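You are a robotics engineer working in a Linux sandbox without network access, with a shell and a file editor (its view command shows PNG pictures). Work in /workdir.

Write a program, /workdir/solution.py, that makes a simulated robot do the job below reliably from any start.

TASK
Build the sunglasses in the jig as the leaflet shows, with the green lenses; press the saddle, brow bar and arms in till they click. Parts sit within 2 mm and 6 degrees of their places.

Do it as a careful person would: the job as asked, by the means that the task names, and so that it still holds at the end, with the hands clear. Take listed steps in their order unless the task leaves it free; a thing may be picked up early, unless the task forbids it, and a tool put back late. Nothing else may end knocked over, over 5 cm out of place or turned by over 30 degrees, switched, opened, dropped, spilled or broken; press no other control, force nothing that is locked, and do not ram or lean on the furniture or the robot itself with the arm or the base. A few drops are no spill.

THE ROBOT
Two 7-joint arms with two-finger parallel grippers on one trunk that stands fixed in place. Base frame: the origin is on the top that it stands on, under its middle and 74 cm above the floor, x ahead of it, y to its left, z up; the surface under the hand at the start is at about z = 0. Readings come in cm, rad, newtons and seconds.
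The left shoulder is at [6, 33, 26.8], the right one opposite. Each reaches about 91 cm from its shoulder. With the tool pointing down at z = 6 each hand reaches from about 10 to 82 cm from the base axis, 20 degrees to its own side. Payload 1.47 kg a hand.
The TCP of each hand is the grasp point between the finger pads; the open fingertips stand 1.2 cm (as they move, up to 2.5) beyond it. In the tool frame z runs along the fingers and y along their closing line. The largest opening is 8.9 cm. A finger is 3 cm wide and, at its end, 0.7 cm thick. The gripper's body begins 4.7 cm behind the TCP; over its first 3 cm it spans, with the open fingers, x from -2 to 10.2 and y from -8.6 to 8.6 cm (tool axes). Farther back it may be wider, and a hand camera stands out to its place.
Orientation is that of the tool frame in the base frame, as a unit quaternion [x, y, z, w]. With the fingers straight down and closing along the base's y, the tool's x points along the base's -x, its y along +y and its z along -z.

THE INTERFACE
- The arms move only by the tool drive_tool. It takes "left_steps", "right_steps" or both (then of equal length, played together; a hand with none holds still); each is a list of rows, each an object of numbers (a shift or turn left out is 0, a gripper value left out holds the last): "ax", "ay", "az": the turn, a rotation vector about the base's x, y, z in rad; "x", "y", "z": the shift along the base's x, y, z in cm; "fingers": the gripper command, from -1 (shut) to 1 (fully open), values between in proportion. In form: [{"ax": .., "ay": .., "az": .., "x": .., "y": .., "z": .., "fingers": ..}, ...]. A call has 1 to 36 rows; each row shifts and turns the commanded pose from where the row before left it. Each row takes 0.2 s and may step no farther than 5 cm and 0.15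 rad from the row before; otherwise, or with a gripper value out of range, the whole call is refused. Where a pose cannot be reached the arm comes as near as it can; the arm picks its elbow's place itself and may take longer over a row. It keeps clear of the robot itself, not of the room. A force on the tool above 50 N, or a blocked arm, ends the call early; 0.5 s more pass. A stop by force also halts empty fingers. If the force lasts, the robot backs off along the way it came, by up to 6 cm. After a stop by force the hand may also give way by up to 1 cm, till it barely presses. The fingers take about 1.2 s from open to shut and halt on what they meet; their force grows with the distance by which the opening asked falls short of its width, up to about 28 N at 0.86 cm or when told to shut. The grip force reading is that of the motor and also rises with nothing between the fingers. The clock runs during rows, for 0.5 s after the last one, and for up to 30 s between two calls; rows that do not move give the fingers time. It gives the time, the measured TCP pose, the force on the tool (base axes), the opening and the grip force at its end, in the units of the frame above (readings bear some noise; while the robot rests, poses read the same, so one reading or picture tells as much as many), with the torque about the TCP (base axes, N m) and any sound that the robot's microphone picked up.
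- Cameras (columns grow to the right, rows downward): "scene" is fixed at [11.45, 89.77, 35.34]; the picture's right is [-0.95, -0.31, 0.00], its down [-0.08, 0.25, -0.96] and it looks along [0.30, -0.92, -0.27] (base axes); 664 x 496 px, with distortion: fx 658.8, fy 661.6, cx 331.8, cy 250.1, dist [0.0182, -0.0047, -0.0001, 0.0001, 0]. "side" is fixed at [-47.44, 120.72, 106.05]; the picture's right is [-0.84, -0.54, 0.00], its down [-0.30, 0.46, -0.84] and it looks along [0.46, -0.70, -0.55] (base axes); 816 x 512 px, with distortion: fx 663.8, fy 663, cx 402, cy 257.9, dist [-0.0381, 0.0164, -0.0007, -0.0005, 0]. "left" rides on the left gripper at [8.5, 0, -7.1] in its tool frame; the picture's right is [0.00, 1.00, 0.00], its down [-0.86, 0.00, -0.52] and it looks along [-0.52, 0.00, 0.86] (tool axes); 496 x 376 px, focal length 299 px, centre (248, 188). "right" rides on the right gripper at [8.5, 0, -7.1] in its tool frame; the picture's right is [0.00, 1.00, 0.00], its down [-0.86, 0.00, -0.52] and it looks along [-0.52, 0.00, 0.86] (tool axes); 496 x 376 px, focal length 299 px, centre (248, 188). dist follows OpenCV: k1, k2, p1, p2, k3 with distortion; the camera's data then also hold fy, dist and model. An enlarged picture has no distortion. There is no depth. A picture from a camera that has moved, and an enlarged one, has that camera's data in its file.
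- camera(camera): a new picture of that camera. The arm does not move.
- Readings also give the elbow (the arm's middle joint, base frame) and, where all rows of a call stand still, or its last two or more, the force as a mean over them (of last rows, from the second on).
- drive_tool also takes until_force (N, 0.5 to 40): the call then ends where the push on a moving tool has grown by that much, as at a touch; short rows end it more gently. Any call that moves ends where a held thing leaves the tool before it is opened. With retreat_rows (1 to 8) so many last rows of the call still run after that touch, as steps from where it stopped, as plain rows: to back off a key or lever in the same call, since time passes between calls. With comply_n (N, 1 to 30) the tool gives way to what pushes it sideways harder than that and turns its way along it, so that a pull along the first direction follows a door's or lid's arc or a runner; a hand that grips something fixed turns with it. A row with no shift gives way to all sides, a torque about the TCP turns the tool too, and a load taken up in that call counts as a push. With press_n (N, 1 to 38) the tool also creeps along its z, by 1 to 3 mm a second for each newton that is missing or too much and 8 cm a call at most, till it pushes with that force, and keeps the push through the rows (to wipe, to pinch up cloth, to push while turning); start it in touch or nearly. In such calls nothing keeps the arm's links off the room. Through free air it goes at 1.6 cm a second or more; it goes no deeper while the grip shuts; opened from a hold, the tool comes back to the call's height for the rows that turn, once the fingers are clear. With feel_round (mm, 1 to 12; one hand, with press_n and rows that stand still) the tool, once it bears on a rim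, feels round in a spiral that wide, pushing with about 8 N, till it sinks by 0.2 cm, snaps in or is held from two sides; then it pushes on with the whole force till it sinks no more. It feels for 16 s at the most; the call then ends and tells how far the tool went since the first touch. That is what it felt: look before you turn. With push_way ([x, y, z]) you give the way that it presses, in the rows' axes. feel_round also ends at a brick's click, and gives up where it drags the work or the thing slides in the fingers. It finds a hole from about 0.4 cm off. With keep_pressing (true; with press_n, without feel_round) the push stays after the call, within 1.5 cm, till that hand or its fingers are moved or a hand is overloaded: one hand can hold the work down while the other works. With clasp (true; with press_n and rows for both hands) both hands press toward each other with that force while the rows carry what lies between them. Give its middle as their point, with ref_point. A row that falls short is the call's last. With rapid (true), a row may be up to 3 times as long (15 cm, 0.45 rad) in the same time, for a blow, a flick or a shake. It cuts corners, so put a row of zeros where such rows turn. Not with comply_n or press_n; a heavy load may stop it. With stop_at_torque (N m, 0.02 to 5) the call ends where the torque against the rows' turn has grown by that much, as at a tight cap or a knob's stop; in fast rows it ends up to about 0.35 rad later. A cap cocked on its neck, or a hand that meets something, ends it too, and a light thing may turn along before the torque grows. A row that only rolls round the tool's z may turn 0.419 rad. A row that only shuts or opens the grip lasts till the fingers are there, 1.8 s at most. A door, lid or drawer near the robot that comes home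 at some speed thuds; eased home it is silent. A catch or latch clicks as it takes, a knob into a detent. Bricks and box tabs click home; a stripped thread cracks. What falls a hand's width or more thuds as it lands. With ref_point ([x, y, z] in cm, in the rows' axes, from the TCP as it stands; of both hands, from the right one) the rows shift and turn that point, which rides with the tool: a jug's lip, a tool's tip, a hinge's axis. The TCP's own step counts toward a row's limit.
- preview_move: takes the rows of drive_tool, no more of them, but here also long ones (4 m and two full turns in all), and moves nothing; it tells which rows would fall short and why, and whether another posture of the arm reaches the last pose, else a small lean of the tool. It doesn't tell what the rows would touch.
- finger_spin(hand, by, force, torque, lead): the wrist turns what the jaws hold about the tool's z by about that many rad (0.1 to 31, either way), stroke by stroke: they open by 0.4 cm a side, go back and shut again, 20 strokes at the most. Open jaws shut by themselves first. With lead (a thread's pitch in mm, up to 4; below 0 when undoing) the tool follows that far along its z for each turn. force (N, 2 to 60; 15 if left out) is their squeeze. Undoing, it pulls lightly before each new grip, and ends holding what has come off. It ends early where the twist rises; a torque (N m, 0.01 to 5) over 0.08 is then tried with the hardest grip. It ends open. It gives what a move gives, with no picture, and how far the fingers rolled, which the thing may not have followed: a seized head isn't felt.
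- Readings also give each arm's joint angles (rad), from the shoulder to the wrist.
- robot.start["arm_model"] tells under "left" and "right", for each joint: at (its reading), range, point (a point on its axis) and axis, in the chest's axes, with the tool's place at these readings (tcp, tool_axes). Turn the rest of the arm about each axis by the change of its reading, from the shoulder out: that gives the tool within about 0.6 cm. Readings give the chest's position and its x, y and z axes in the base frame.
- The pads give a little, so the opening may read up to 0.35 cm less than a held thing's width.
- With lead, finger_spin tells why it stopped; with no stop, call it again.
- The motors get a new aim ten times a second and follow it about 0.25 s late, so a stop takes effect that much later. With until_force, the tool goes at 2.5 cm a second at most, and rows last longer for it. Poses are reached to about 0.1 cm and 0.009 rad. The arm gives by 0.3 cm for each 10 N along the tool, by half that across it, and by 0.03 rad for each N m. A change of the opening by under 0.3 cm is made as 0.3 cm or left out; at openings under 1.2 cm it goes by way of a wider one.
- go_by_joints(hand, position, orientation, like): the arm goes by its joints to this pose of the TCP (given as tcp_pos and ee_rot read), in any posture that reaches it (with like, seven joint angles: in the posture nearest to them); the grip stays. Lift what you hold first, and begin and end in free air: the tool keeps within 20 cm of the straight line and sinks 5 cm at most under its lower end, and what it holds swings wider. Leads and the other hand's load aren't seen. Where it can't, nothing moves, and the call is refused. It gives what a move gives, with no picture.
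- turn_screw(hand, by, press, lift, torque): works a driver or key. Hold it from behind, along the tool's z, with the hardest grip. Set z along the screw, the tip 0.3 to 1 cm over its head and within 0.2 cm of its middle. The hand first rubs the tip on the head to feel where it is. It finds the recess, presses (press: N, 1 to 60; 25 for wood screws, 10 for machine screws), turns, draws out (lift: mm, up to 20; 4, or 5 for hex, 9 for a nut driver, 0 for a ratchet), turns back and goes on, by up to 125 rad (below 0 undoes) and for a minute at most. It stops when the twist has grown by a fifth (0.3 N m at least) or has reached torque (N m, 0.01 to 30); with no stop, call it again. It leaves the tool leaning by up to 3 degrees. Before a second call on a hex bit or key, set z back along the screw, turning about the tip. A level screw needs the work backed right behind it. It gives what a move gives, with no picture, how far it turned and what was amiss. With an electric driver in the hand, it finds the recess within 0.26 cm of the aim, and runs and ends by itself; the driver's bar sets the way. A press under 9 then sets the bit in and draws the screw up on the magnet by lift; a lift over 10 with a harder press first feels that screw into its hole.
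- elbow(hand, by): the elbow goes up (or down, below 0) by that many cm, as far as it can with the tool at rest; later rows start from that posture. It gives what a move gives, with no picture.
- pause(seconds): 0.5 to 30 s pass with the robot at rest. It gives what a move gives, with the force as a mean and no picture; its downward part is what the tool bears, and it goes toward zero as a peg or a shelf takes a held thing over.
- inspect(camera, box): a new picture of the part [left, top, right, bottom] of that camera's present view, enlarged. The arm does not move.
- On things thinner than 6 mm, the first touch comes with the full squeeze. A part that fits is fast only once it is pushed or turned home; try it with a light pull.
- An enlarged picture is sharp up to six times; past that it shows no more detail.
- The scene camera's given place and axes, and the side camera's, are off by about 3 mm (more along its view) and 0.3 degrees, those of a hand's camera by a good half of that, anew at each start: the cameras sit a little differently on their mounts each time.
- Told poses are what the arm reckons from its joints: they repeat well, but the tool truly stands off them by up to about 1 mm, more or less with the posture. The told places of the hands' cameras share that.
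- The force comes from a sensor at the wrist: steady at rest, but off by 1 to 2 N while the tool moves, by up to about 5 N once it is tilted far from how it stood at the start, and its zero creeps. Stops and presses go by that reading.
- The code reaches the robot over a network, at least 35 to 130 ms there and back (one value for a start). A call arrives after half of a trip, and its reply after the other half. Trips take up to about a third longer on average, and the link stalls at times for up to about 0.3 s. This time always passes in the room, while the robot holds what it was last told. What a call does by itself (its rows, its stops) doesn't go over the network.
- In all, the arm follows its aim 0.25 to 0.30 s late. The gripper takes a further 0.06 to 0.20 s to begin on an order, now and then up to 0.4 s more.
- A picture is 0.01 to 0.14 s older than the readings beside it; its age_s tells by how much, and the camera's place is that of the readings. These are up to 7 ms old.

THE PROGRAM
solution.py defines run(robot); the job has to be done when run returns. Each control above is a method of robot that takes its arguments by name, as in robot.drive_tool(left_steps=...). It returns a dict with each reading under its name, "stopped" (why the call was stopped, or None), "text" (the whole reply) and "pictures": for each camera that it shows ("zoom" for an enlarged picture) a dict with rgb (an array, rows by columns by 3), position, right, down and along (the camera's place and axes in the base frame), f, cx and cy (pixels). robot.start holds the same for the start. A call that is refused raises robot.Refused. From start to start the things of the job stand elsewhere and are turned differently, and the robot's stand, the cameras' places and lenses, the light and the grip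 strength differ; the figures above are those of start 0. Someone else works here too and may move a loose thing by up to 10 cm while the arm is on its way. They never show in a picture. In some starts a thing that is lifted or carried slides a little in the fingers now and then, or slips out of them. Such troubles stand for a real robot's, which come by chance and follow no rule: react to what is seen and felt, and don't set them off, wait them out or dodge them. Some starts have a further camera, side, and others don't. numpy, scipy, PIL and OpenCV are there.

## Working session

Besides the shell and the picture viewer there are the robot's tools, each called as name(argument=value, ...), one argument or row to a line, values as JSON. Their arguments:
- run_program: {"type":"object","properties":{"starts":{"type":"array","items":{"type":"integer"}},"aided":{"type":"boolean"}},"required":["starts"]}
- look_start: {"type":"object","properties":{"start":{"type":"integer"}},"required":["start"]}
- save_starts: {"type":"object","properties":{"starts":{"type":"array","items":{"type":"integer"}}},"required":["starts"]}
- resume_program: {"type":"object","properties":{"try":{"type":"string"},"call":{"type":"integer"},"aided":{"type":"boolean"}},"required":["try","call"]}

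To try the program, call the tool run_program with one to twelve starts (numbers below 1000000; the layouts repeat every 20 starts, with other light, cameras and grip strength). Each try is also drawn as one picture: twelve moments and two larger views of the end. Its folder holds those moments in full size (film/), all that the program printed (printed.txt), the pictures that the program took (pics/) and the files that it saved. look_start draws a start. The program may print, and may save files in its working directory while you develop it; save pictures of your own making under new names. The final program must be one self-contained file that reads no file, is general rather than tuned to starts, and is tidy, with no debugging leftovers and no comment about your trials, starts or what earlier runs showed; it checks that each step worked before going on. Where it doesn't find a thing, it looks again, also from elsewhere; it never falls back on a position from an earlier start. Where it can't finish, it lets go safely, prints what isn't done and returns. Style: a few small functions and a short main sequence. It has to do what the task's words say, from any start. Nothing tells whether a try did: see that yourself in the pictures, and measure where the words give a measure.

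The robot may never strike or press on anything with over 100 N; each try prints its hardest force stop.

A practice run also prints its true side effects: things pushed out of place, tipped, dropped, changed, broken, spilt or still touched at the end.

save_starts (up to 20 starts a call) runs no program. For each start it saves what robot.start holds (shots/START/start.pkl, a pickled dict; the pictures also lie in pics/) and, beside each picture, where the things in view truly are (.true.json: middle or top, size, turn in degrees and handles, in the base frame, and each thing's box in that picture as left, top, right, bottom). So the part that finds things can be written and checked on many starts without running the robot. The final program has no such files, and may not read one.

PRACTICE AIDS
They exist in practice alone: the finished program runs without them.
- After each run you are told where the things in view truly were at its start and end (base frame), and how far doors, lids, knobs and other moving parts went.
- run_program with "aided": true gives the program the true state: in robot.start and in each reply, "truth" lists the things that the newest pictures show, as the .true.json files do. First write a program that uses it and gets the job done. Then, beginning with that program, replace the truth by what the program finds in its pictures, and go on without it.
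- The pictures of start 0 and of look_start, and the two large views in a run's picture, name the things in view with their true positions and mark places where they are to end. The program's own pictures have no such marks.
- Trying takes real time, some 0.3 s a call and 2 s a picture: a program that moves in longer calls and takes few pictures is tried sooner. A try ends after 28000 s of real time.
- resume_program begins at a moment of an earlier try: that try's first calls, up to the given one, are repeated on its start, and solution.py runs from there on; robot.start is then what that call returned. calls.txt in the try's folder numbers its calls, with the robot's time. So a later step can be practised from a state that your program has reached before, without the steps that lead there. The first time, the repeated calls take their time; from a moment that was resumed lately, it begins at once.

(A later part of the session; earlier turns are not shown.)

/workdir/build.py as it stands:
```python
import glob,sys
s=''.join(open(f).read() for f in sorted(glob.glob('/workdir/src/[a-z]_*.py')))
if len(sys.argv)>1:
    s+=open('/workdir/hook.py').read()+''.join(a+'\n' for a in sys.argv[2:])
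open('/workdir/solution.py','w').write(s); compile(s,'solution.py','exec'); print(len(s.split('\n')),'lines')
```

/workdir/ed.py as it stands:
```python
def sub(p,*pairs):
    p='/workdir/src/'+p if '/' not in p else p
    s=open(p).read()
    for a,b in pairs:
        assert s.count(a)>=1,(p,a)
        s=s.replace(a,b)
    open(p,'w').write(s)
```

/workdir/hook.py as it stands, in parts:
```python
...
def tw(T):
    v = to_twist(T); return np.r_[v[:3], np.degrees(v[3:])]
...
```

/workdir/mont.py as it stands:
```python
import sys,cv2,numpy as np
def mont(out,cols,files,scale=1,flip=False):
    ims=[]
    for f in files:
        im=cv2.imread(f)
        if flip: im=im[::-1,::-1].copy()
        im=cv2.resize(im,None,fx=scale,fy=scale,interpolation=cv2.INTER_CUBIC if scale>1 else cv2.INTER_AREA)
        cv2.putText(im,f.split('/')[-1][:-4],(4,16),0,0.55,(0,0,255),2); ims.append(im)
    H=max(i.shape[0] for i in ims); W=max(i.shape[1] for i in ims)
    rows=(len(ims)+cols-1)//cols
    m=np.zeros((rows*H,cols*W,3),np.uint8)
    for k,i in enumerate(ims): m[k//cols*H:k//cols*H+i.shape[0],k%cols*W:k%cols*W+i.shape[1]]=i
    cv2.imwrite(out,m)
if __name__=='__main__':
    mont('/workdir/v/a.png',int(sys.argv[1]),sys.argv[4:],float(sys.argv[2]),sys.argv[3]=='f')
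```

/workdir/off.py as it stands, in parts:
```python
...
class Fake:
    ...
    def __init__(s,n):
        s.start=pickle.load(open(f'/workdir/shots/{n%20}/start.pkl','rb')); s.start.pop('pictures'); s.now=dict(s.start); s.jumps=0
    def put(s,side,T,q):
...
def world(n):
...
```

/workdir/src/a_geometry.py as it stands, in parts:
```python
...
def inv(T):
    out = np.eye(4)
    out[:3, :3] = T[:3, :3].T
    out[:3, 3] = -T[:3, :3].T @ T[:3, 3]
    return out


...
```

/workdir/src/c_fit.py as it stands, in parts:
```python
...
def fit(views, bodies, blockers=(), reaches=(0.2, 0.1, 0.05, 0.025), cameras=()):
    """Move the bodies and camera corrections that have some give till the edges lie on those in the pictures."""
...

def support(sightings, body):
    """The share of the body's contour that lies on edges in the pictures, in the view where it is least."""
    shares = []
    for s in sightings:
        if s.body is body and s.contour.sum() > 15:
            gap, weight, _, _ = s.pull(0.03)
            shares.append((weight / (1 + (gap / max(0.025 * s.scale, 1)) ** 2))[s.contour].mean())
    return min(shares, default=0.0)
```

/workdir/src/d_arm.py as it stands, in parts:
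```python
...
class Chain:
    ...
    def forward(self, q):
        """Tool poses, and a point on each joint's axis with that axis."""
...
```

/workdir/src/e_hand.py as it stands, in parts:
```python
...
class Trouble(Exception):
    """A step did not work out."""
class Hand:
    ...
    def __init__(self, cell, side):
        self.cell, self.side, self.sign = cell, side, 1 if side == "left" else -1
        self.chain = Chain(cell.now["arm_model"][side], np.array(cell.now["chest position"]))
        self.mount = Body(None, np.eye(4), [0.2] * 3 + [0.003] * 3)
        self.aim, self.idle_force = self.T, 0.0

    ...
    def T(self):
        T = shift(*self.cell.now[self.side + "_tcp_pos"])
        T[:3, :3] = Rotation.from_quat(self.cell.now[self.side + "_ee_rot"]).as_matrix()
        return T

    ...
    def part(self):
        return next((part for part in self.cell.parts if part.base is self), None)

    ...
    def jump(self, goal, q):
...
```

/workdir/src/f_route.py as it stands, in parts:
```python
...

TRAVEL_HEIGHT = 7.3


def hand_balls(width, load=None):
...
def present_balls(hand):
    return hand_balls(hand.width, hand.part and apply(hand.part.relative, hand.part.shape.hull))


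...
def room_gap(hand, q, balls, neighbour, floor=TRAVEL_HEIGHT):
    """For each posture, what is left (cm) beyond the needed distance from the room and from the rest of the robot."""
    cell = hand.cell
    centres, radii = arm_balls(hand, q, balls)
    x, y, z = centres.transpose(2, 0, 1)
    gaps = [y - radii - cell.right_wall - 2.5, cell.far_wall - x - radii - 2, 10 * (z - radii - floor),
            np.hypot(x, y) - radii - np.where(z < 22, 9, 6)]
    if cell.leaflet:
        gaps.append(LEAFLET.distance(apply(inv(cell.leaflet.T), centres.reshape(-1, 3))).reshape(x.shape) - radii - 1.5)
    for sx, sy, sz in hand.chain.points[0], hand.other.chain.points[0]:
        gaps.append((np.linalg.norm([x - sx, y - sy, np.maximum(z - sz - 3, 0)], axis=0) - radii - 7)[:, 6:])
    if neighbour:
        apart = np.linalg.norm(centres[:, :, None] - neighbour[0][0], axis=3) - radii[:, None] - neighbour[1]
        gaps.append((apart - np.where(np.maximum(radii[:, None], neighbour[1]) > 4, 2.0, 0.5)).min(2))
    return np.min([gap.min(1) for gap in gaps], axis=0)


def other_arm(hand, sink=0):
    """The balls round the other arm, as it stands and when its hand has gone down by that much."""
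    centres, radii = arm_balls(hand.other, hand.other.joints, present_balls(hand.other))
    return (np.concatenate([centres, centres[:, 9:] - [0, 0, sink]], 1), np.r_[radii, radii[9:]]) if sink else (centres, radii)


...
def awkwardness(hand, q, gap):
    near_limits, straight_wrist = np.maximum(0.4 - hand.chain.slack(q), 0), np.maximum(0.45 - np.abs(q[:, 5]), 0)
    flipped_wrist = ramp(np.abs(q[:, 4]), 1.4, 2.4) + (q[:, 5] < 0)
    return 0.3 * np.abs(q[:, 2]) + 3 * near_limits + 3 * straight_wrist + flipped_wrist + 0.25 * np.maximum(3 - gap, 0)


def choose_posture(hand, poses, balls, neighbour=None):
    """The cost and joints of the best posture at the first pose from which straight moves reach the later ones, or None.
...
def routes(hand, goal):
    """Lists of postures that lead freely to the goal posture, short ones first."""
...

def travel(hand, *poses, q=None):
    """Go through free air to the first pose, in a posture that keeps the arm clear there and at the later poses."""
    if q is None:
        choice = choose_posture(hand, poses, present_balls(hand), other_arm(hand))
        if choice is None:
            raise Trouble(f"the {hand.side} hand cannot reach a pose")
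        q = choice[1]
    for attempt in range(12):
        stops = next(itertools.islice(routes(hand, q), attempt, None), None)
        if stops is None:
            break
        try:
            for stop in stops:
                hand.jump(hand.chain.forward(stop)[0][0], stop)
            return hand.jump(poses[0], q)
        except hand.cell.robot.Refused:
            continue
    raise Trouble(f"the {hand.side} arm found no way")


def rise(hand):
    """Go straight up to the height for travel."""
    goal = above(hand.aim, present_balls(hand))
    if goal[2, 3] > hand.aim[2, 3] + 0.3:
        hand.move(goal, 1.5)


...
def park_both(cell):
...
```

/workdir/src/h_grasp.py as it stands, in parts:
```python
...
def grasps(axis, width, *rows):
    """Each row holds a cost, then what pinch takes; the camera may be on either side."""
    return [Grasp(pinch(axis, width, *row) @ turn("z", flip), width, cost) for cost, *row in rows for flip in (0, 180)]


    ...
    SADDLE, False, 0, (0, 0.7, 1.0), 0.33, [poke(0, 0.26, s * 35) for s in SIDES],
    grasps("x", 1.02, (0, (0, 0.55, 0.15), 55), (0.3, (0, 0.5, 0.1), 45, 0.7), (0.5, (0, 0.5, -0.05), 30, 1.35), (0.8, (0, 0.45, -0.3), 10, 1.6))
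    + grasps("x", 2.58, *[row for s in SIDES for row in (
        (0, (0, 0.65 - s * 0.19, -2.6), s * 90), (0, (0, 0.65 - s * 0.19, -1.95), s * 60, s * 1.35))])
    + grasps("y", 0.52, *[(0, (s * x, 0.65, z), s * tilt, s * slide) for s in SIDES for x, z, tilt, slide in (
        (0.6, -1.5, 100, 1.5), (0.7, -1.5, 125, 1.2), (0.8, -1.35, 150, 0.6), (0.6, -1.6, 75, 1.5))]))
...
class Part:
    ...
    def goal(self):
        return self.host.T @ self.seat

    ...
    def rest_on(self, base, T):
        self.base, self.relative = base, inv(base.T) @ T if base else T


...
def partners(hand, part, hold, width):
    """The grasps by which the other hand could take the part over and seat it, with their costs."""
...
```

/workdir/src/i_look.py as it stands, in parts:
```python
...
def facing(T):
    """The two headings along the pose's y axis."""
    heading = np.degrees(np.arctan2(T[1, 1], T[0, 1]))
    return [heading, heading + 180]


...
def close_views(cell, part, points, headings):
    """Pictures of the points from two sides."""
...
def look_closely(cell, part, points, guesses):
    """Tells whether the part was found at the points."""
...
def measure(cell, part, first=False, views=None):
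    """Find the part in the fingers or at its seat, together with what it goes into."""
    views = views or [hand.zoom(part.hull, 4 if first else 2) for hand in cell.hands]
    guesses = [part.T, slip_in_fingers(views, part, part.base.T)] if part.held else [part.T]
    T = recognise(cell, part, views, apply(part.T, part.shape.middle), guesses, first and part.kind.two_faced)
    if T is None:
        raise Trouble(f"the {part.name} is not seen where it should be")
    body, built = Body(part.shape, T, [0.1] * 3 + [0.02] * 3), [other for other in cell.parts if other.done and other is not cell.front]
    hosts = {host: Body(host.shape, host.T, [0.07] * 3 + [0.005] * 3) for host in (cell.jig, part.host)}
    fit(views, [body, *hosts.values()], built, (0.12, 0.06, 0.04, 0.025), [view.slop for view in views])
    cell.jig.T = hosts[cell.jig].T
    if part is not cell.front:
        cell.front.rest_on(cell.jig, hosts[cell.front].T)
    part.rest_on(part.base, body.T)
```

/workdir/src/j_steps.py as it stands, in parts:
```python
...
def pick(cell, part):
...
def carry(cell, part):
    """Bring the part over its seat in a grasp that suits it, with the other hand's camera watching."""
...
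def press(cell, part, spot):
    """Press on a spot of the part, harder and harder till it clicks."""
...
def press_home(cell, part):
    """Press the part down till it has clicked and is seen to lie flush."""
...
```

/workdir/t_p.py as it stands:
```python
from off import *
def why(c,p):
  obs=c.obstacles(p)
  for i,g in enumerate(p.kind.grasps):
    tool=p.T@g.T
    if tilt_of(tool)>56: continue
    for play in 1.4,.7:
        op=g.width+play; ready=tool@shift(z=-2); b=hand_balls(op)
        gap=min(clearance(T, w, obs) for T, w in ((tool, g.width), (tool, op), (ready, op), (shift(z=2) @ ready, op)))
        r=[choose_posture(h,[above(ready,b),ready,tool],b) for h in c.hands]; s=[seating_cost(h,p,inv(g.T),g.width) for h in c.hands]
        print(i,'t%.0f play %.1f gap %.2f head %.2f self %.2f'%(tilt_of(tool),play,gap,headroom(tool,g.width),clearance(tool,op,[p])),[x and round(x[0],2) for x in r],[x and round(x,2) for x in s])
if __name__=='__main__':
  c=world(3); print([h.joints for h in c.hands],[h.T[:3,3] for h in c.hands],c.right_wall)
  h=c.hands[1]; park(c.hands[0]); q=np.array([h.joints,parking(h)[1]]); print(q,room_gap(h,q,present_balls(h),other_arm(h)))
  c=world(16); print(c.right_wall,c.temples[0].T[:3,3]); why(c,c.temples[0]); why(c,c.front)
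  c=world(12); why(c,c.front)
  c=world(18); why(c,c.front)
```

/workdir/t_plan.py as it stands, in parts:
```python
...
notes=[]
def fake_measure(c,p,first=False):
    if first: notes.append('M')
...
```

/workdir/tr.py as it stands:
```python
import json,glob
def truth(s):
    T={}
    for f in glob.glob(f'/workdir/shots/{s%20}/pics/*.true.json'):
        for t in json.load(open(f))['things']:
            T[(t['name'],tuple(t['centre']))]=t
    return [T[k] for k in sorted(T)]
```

```bash
cd /workdir; cat > e1.py <<'E'
from ed import sub
s=open('src/f_route.py').read()
a=s.index('def travel(');b=s.index('def rise(')
s=s[:a]+'''def follow_a_route(hand, goal, q):
    """Tells whether the robot accepted one of the routes to the goal."""
    for attempt in range(5):
        stops = next(itertools.islice(routes(hand, q), attempt, None), None)
        if stops is None:
            break
        with contextlib.suppress(hand.cell.robot.Refused):
            for stop in stops:
                hand.jump(hand.chain.forward(stop)[0][0], stop)
            hand.jump(goal, q)
            return True
    return False


def travel(hand, *poses, q=None):
    """Go through free air to the first pose, in a posture that keeps the arm clear there and at the later poses."""
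    for _ in range(3):
        if q is None:
            choice = choose_posture(hand, poses, present_balls(hand), other_arm(hand))
            if choice is None:
                raise Trouble(f"the {hand.side} hand cannot reach a pose")
            q = choice[1]
        if follow_a_route(hand, poses[0], q):
            return
        hand.shunned.append(q)
        q = None
    raise Trouble(f"the {hand.side} arm found no way")


'''+s[b:]
open('src/f_route.py','w').write(s)
sub('f_route.py',('np.hypot(x, y) - radii - np.where(z < 22, 9, 6)]','np.hypot(x + MAST_LEAN * (z - 9), y) - radii - np.where(z < 22, 9, 6)]'),
('TRAVEL_HEIGHT = 7.3\n','TRAVEL_HEIGHT = 7.3\nMAST_LEAN = 0.26\n'),
('''    return 0.3 * np.abs(q[:, 2]) + 3 * near_limits + 3 * straight_wrist + flipped_wrist + 0.25''','''    shunned = sum(np.abs(q - posture).max(1) < 0.25 for posture in hand.shunned)
    return 0.3 * np.abs(q[:, 2]) + 3 * (near_limits + straight_wrist) + flipped_wrist + 2 * shunned + 0.25'''))
sub('e_hand.py',('self.aim, self.idle_force = self.T, 0.0','self.aim, self.idle_force, self.shunned = self.T, 0.0, []'))
sub('i_look.py',('''    fit(views, [body, *hosts.values()], built, (0.12, 0.06, 0.04, 0.025), [view.slop for view in views])
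''','''    sightings = fit(views, [body, *hosts.values()], built, (0.12, 0.06, 0.04, 0.025), [view.slop for view in views])
    if min(support(sightings, host, max) for host in hosts.values()) < 0.35:
        raise Trouble("the jig or the frame front is not seen where it should be")
'''))
sub('c_fit.py',('''def support(sightings, body):
    """The share of the body's contour that lies on edges in the pictures, in the view where it is least."""''','''def support(sightings, body, choose=min):
    """The share of the body's contour that lies on edges in the pictures, in the view where it is least or greatest."""'''),
('return min(shares, default=0.0)','return choose(shares, default=0.0)'))
sub('/workdir/off.py',("s.now=dict(s.start); s.jumps=0","s.now=dict(s.start); s.jumps=0"))
E
python e1.py; cat pl.sh; cat t_plan.py; grep -n "0.43/214\|meas" runs/032_start0/printed.txt | awk '{print $4,$5,$(NF-4),$(NF-3),$(NF-2),$(NF-1),$NF}'
```

```text
export OMP_NUM_THREADS=1 OPENBLAS_NUM_THREADS=1
(python t_plan.py 0 1 2 3 4 5 6 7 8 9 > v/p1.txt 2>&1 & python t_plan.py 10 11 12 13 14 15 16 17 18 19 > v/p2.txt 2>&1; wait); cat v/p1.txt v/p2.txt | sed 's/ o1.4//g; s/ t0//g; s/ t40 M//g; s/ obs 180(0)//g; s/ obs 264(90)//g;s/ [0-2]s//g'
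from off import *
import off
def gname(p,g): return 'g%d'%[x is g for x in p.kind.grasps].index(True)
off.coverage=lambda *a:1
Hand.zoom=lambda *a:None
notes=[]
def fake_measure(c,p,first=False):
    if first: notes.append('M')
off.measure=fake_measure
def wrap(name,f2):
    f=getattr(off,name)
    def g(*a,**k):
        r=f(*a,**k); f2(r,*a,**k); return r
    setattr(off,name,g)
wrap('plan_pick',lambda r,c,p:(notes.append('%s %s o%.1f t%.0f'%(r[0].side[0],gname(p,r[1]),r[2]-r[1].width,tilt_of(p.T@r[1].T))),c.robot.hold.update({r[0].side:r[1].width})))
wrap('plan_hand_over',lambda r,g,p:(notes.append('HO '+(gname(p,r[0]) if r else 'none')),r and g.cell.robot.hold.update({g.other.side:r[0].width})))
wrap('go_and_face',lambda r,h,pts,hd,*a,**k:k.get('sink') and notes.append('obs %d(%d) t%.0f'%(r,hd[0]%180,tilt_of(h.T))))
wrap('let_go',lambda r,h,*a:h.cell.robot.hold.clear())
off.recognise=lambda c,p,*a:p.T
def one(c,p):
    notes.clear(); t=time.time(); j=c.robot.jumps
    try:
        off.look_closely(c,p,p.hull,[p.T]); off.pick(c,p); off.carry(c,p); h=p.base; h.move(seat_poses(p,p.relative)[2]); off.let_go(h,p,p.host); rise(h)
        if p.kind.presses: off.press_home(c,p)
    except Trouble as e: notes.append('!!!!!!'+str(e)); c.robot.hold.clear()
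    p.rest_on(p.host,p.goal); p.done=True
    return '%s: %s j%d %.0fs'%(p.name.split()[-1],' '.join(notes),c.robot.jumps-j,time.time()-t)
if __name__=='__main__':
  for n in map(int,sys.argv[1:]):
    c=world(n); park_both(c)
    print(n,' | '.join(one(c,p) for p in c.parts),flush=True)
#165 meas 0.33/1 0.72/109 | 0.52/82 0.68/132
#169 meas 0.35/47 0.58/70 | 0.65/85 0.58/118
#173 meas 0.43/42 0.62/57 | 0.61/57 0.64/79
#189 meas 0.71/4 0.75/44 | 0.75/104 0.70/95
#207 meas 0.64/282 0.54/47 | 0.76/17 0.64/176
#211 meas 0.66/206 0.63/106 | 0.74/14 0.64/273
#215 meas 0.67/186 0.64/108 | 0.63/21 0.63/115
#236 meas 0.66/394 0.66/300 | 0.71/244 0.63/203
#253 meas 0.60/85 0.78/167 | 0.62/49 0.43/214
#257 meas 0.61/126 0.80/104 | 0.65/47 0.62/79
#267 meas 0.62/129 0.75/105 | 0.61/38 0.52/81
#283 meas 0.76/280 0.76/214 | 0.68/96 0.56/190
```

```bash
cd /workdir; python - <<'E'
from ed import sub
sub('i_look.py',('''    if min(support(sightings, host, max) for host in hosts.values()) < 0.35:
        raise Trouble("the jig or the frame front is not seen where it should be")
''','''    if support(sightings, hosts[part.host], max) < 0.35:
        raise Trouble(f"the seat of the {part.name} is not seen where it should be")
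'''))
sub('/workdir/t_plan.py',('def fake_measure(c,p,first=False):','def fake_measure(c,p,first=False,views=None):'),
("        if p.kind.presses: off.press_home(c,p)","        if p.kind.presses:\n            j0=c.robot.jumps; off.press(c,p,p.kind.presses[0]); notes.append('' if c.robot.jumps>j0 else '!!!nopress'); off.close_views(c,p,p.hull,facing(p.T))"))
sub('/workdir/off.py',("s.now=dict(s.start); s.jumps=0","s.start['text']=''; s.now=dict(s.start); s.jumps=0"))
E
time bash pl.sh | cut -c1-330
```

```text
0 front: l g1 j7 3s | lens: r g6 t20 j10 | lens: r g0 j10 | saddle: l g1 t17 obs 96(90)  j17 | bar: l g1  j14 | arm: r g5  j11 | arm: r g4  j11
1 front: l g0 j7 | lens: r g0 j9 | lens: r g0 j10 | saddle: l g0 t17 obs 96(90)  j17 | bar: l g0  j14 | arm: r g5  j13 | arm: r g4  j13
2 front: l g1 j6 | lens: r g6 t20 j10 | lens: r g0 j10 | saddle: l g1 t17 obs 96(90)  j18 | bar: l g0  j14 | arm: r g5  j13 | arm: r g5  j12
3 front: l g0 t1 j5 | lens: r g0 j10 | lens: l g1 j9 | saddle: l g5 t42 obs 84(90)  j16 | bar: l g0  j11 | arm: r g5  j11 | arm: r g2 t33  j11 4s
4 front: l g1 j7 3s | lens: r g6 t20 j10 | lens: r g0 obs 180(179) j10 | saddle: l g0 t17 obs 96(90)  j19 | bar: l g1  j14 | arm: r g5  j11 | arm: r g5  j12
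5 front: l g0 j9 5s | lens: r g6 t20 j9 | lens: r g1 j10 | saddle: l g1 t17 obs 96(90)  j20 | bar: l g1  j14 | arm: r g5  j13 | arm: r g5  j13
6 front: l g1 t1 j5 | lens: r g0 j10 | lens: r g6 t20 j11 3s | saddle: l g11 t13 HO none !!!!!!the nose saddle could not be gripped in a way that suits its seat j10 3s | bar: l g0  j11 | arm: r g5  j12 | arm: r g3 t33  j12 3s
7 front: l g1 j9 5s | lens: r g6 t20 j10 | lens: r g1 j10 | saddle: l g1 t18 obs 96(90)  j19 | bar: l g1  j14 | arm: r g4  j11 | arm: r g5  j12
8 front: l g0 t1 j7 | lens: r g6 t20 j9 | lens: r g0 j10 | saddle: l g0 t14 obs 96(90)  j17 | bar: l g0  j14 | arm: r g5  j13 | arm: r g5  j13
9 front: l g7 t25 j7 3s | lens: r g6 t20 j11 | lens: r g1 j10 | saddle: l g0 t17 obs 96(90)  j19 | bar: l g1  j14 | arm: r g5  j13 | arm: r g5  j12
10 front: l g1 j7 | lens: r g0 j10 | lens: r g0 j10 | saddle: l g1 t17 obs 96(90)  j16 | bar: l g0  j14 | arm: r g5  j13 | arm: r g4  j13
11 front: l g0 j7 | lens: r g1 j8 | lens: r g0 j10 | saddle: l g1 t18 obs 96(90)  j17 3s | bar: l g0  j14 | arm: r g5  j13 | arm: r g5  j11
12 front: l g38 t2 HO g0 M j11 15s | lens: r g6 t20 j10 | lens: r g0 j10 | saddle: l g1 t18 obs 96(90)  j16 | bar: l g1  j14 | arm: r g5  j11 | arm: r g5  j11
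13 front: l g0 j7 | lens: r g6 t20 j9 | lens: r g0 j10 | saddle: l g1 t17 obs 96(90)  j16 | bar: l g1  j14 | arm: r g5  j13 | arm: r g4  j13
14 front: l g0 j7 | lens: r g0 j9 | lens: r g0 j10 | saddle: l g0 t17 obs 96(90)  j17 | bar: l g0  j14 | arm: r g5  j11 | arm: r g5  j11
15 front: l g0 j7 | lens: r g1 j9 | lens: r g0 j10 | saddle: l g12 HO g6 M  j19 5s | bar: l g0  j14 | arm: r g5  j11 | arm: r g5  j11
16 front: l g1 j7 3s | lens: l g1 j12 | lens: r g1 j9 | saddle: l g25 t9 HO g1 M obs 60(90) t15 M  j17 8s | bar: l g1  j11 | arm: r g5 obs 252(90)  j12 | arm: r g5 obs 252(90)  j12
17 front: l g27 t30 obs 96(90) j6 4s | lens: r g6 t20 j8 | lens: r g0 j10 | saddle: l g0 t17 obs 96(90)  j17 | bar: l g0  j14 | arm: r g5  j11 | arm: r g4  j11
18 front: l g1 j8 6s | lens: l g1 j13 | lens: r g1 obs 180(179) j9 | saddle: l g0 t17 obs 276(90) t28 M  j18 3s | bar: l g1  j11 | arm: r g5 obs 252(90)  j12 | arm: r g5 obs 252(90)  j12
19 front: l g0 j7 | lens: r g1 j9 | lens: r g0 j10 | saddle: l g1 t13 obs 96(90)  j17 | bar: l g0  j14 | arm: r g5  j11 | arm: r g5  j11
real	2m5.087s
user	3m58.564s
sys	0m1.343s
```

```bash
cd /workdir; cat > t_r.py <<'E'
from t_p import *
c=world(6); park_both(c)
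for p in c.parts[:3]: p.rest_on(p.host,p.goal); p.done=True
p=c.saddle; print(tw(inv(c.left_board.T)@p.T), p.T[:3,:4], tw(c.leaflet.T), c.far_wall)
why(c,p)
g=p.kind.grasps[11]; h=c.hands[0]
print([(round(x,2),[y is k for y in p.kind.grasps].index(True)) for x,k in partners(h,p,inv(g.T),g.width)])
E
python t_r.py; python mont.py 2 1 n shots/6/pics/000_scene.png shots/6/pics/000_left.png
```

```text
[   6.48   11.87    1.51    5.18 -104.04 -141.65] [[-0.15 -0.3   0.94 50.09]
 [ 0.99 -0.04  0.14 33.65]
 [-0.    0.95  0.3   1.51]] [53.25 15.27  0.    0.    0.   -1.  ] 73.9
0 t18 play 1.4 gap 0.50 head 1.70 self 0.50 [None, None] [np.float64(0.18), np.float64(0.0)]
0 t18 play 0.7 gap 0.50 head 1.70 self 0.33 [None, None] [np.float64(0.18), np.float64(0.0)]
1 t18 play 1.4 gap 0.50 head 1.70 self 0.50 [None, None] [np.float64(0.01), np.float64(0.0)]
1 t18 play 0.7 gap 0.50 head 1.70 self 0.33 [None, None] [np.float64(0.01), np.float64(0.0)]
2 t28 play 1.4 gap 0.50 head 1.74 self 0.50 [None, None] [None, None]
2 t28 play 0.7 gap 0.50 head 1.74 self 0.34 [None, None] [None, None]
3 t28 play 1.4 gap 0.50 head 1.74 self 0.50 [None, None] [None, None]
3 t28 play 0.7 gap 0.50 head 1.74 self 0.34 [None, None] [None, None]
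4 t43 play 1.4 gap 0.50 head 1.86 self 0.50 [None, None] [np.float64(0.46), np.float64(0.23)]
4 t43 play 0.7 gap 0.50 head 1.86 self 0.34 [None, None] [np.float64(0.46), np.float64(0.23)]
5 t43 play 1.4 gap 0.50 head 1.95 self 0.50 [None, None] [np.float64(0.23), np.float64(0.23)]
5 t43 play 0.7 gap 0.50 head 1.95 self 0.34 [None, None] [np.float64(0.23), np.float64(0.23)]
8 t17 play 1.4 gap -0.40 head 0.80 self 0.50 [np.float64(0.57), None] [None, None]
8 t17 play 0.7 gap -0.40 head 0.80 self 0.36 [np.float64(0.62), None] [None, None]
9 t17 play 1.4 gap -0.40 head 0.80 self 0.50 [np.float64(0.64), None] [None, None]
9 t17 play 0.7 gap -0.40 head 0.80 self 0.36 [np.float64(0.64), None] [None, None]
10 t13 play 1.4 gap 0.18 head 1.38 self 0.50 [None, None] [None, None]
10 t13 play 0.7 gap 0.18 head 1.38 self 0.36 [None, None] [None, None]
11 t13 play 1.4 gap 0.18 head 1.38 self 0.50 [np.float64(0.39), None] [None, None]
11 t13 play 0.7 gap 0.18 head 1.38 self 0.36 [np.float64(0.39), None] [None, None]
[]
```

View /workdir/v/a.png

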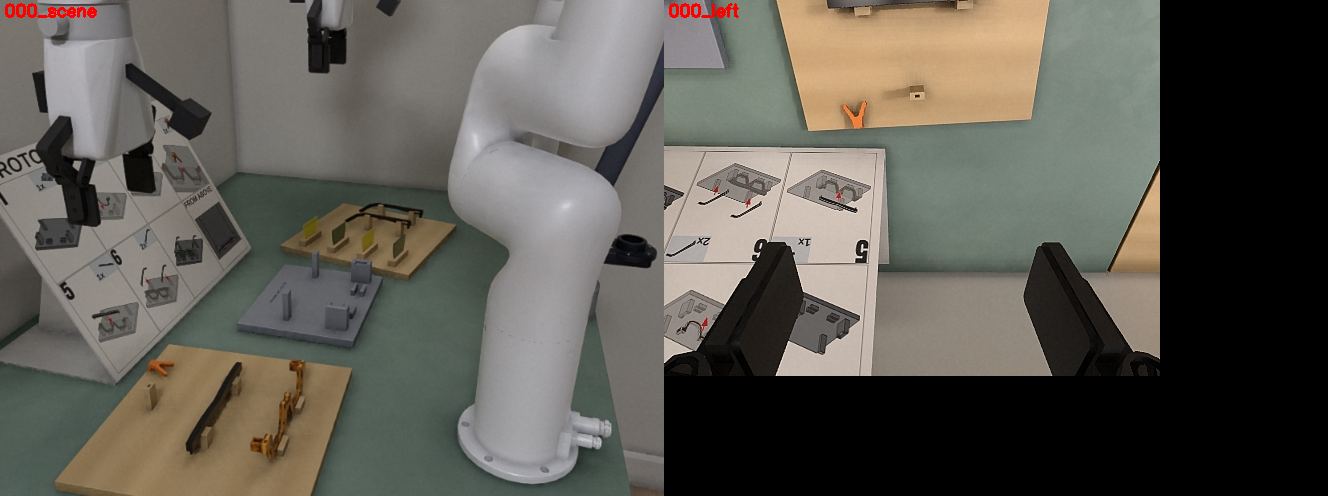

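```bash
cd /workdir; python - <<'E'
from ed import sub
sub('h_grasp.py',("(0.8, (0, 0.45, -0.3), 10, 1.6))","(0.8, (0, 0.45, -0.3), 10, 1.6),\n           (0.6, (0, 0.5, 0.15), 64), (1, (0, 0.3, 0.15), 85))"))
E
sed -i 's/^g=p.kind.*//; s/^print(\[(round.*//' t_r.py; python t_r.py | grep "play 1.4"; python t_plan.py 6 | cut -c1-330
```

```text
0 t18 play 1.4 gap 0.50 head 1.70 self 0.50 [None, None] [np.float64(0.18), np.float64(0.0)]
1 t18 play 1.4 gap 0.50 head 1.70 self 0.50 [None, None] [np.float64(0.01), np.float64(0.0)]
2 t28 play 1.4 gap 0.50 head 1.74 self 0.50 [None, None] [None, None]
3 t28 play 1.4 gap 0.50 head 1.74 self 0.50 [None, None] [None, None]
4 t43 play 1.4 gap 0.50 head 1.86 self 0.50 [None, None] [np.float64(0.46), np.float64(0.23)]
5 t43 play 1.4 gap 0.50 head 1.95 self 0.50 [None, None] [np.float64(0.23), np.float64(0.23)]
8 t9 play 1.4 gap 0.50 head 1.85 self 0.46 [None, None] [np.float64(0.45), np.float64(0.31)]
9 t9 play 1.4 gap 0.50 head 1.85 self 0.46 [np.float64(0.84), None] [None, None]
10 t12 play 1.4 gap 0.36 head 1.57 self 0.23 [np.float64(0.98), None] [None, None]
11 t12 play 1.4 gap 0.36 head 1.57 self 0.23 [np.float64(0.98), None] [None, None]
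12 t17 play 1.4 gap -0.40 head 0.80 self 0.50 [np.float64(0.57), None] [None, None]
13 t17 play 1.4 gap -0.40 head 0.80 self 0.50 [np.float64(0.64), None] [None, None]
14 t13 play 1.4 gap 0.18 head 1.38 self 0.50 [None, None] [None, None]
15 t13 play 1.4 gap 0.18 head 1.38 self 0.50 [np.float64(0.39), None] [None, None]
6 front: l g1 o1.4 t1 obs 180(0) t40 M j5 1s | lens: r g0 o1.4 t0 obs 180(0) t40 M j10 1s | lens: r g6 o1.4 t20 obs 180(0) t40 M j11 3s | saddle: l g15 o1.4 t13 HO none !!!!!!the nose saddle could not be gripped in a way that suits its seat j10 5s | bar: l g0 o1.4 t0 obs 180(0) t40 M  j11 1s | arm: r g5 o1.4 t0 obs 264(90) t40 M
```

```bash
cd /workdir; python - <<'E'
from ed import sub
sub('h_grasp.py',("(0, (0, 0.65 - s * 0.19, -2.6), s * 90), (0, (0, 0.65 - s * 0.19, -1.95), s * 60, s * 1.35))","(1, (0, 0.65 - s * 0.19, -2.6), s * 90), (1, (0, 0.65 - s * 0.19, -1.95), s * 60, s * 1.35))"),
("*[(0, (s * x, 0.65, z), s * tilt, s * slide)","*[(1, (s * x, 0.65, z), s * tilt, s * slide)"))
sub('/workdir/t_plan.py',('''    try:
        off.look_closely(c,p,p.hull,[p.T]); off.pick(c,p); off.carry(c,p); h=p.base;''','''    try:
        for k in range(3):
            try:
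                if not p.held: off.look_closely(c,p,p.hull,[p.T]); off.pick(c,p)
                off.carry(c,p); break
            except Trouble as e:
                notes.append('(%s %s)'%(str(e)[-22:],p.T[:2,3].round()))
                if k==2: raise
                park_both(c)
        h=p.base;'''))
E
python t_plan.py 6 15 16 | tr '|' '\n' | grep saddle; cat > three.txt <<'E'
_p=persist
def persist(cell,step,*a,tries=6): return _p(cell,step,*a,tries=min(tries,4))
E
python build.py dev "$(cat three.txt)"
```

```text
 saddle: l g9 o1.4 t9 HO none (ay that suits its seat [24.  2.]) l g0 o1.4 t9 obs 84(90) t40 M  j25 6s 
 saddle: l g16 o1.4 t0 HO g6 M obs 264(90) t40 M  j19 6s 
 saddle: l g29 o1.4 t9 HO g1 M obs 60(90) t15 M  j17 9s 
1679 lines
```

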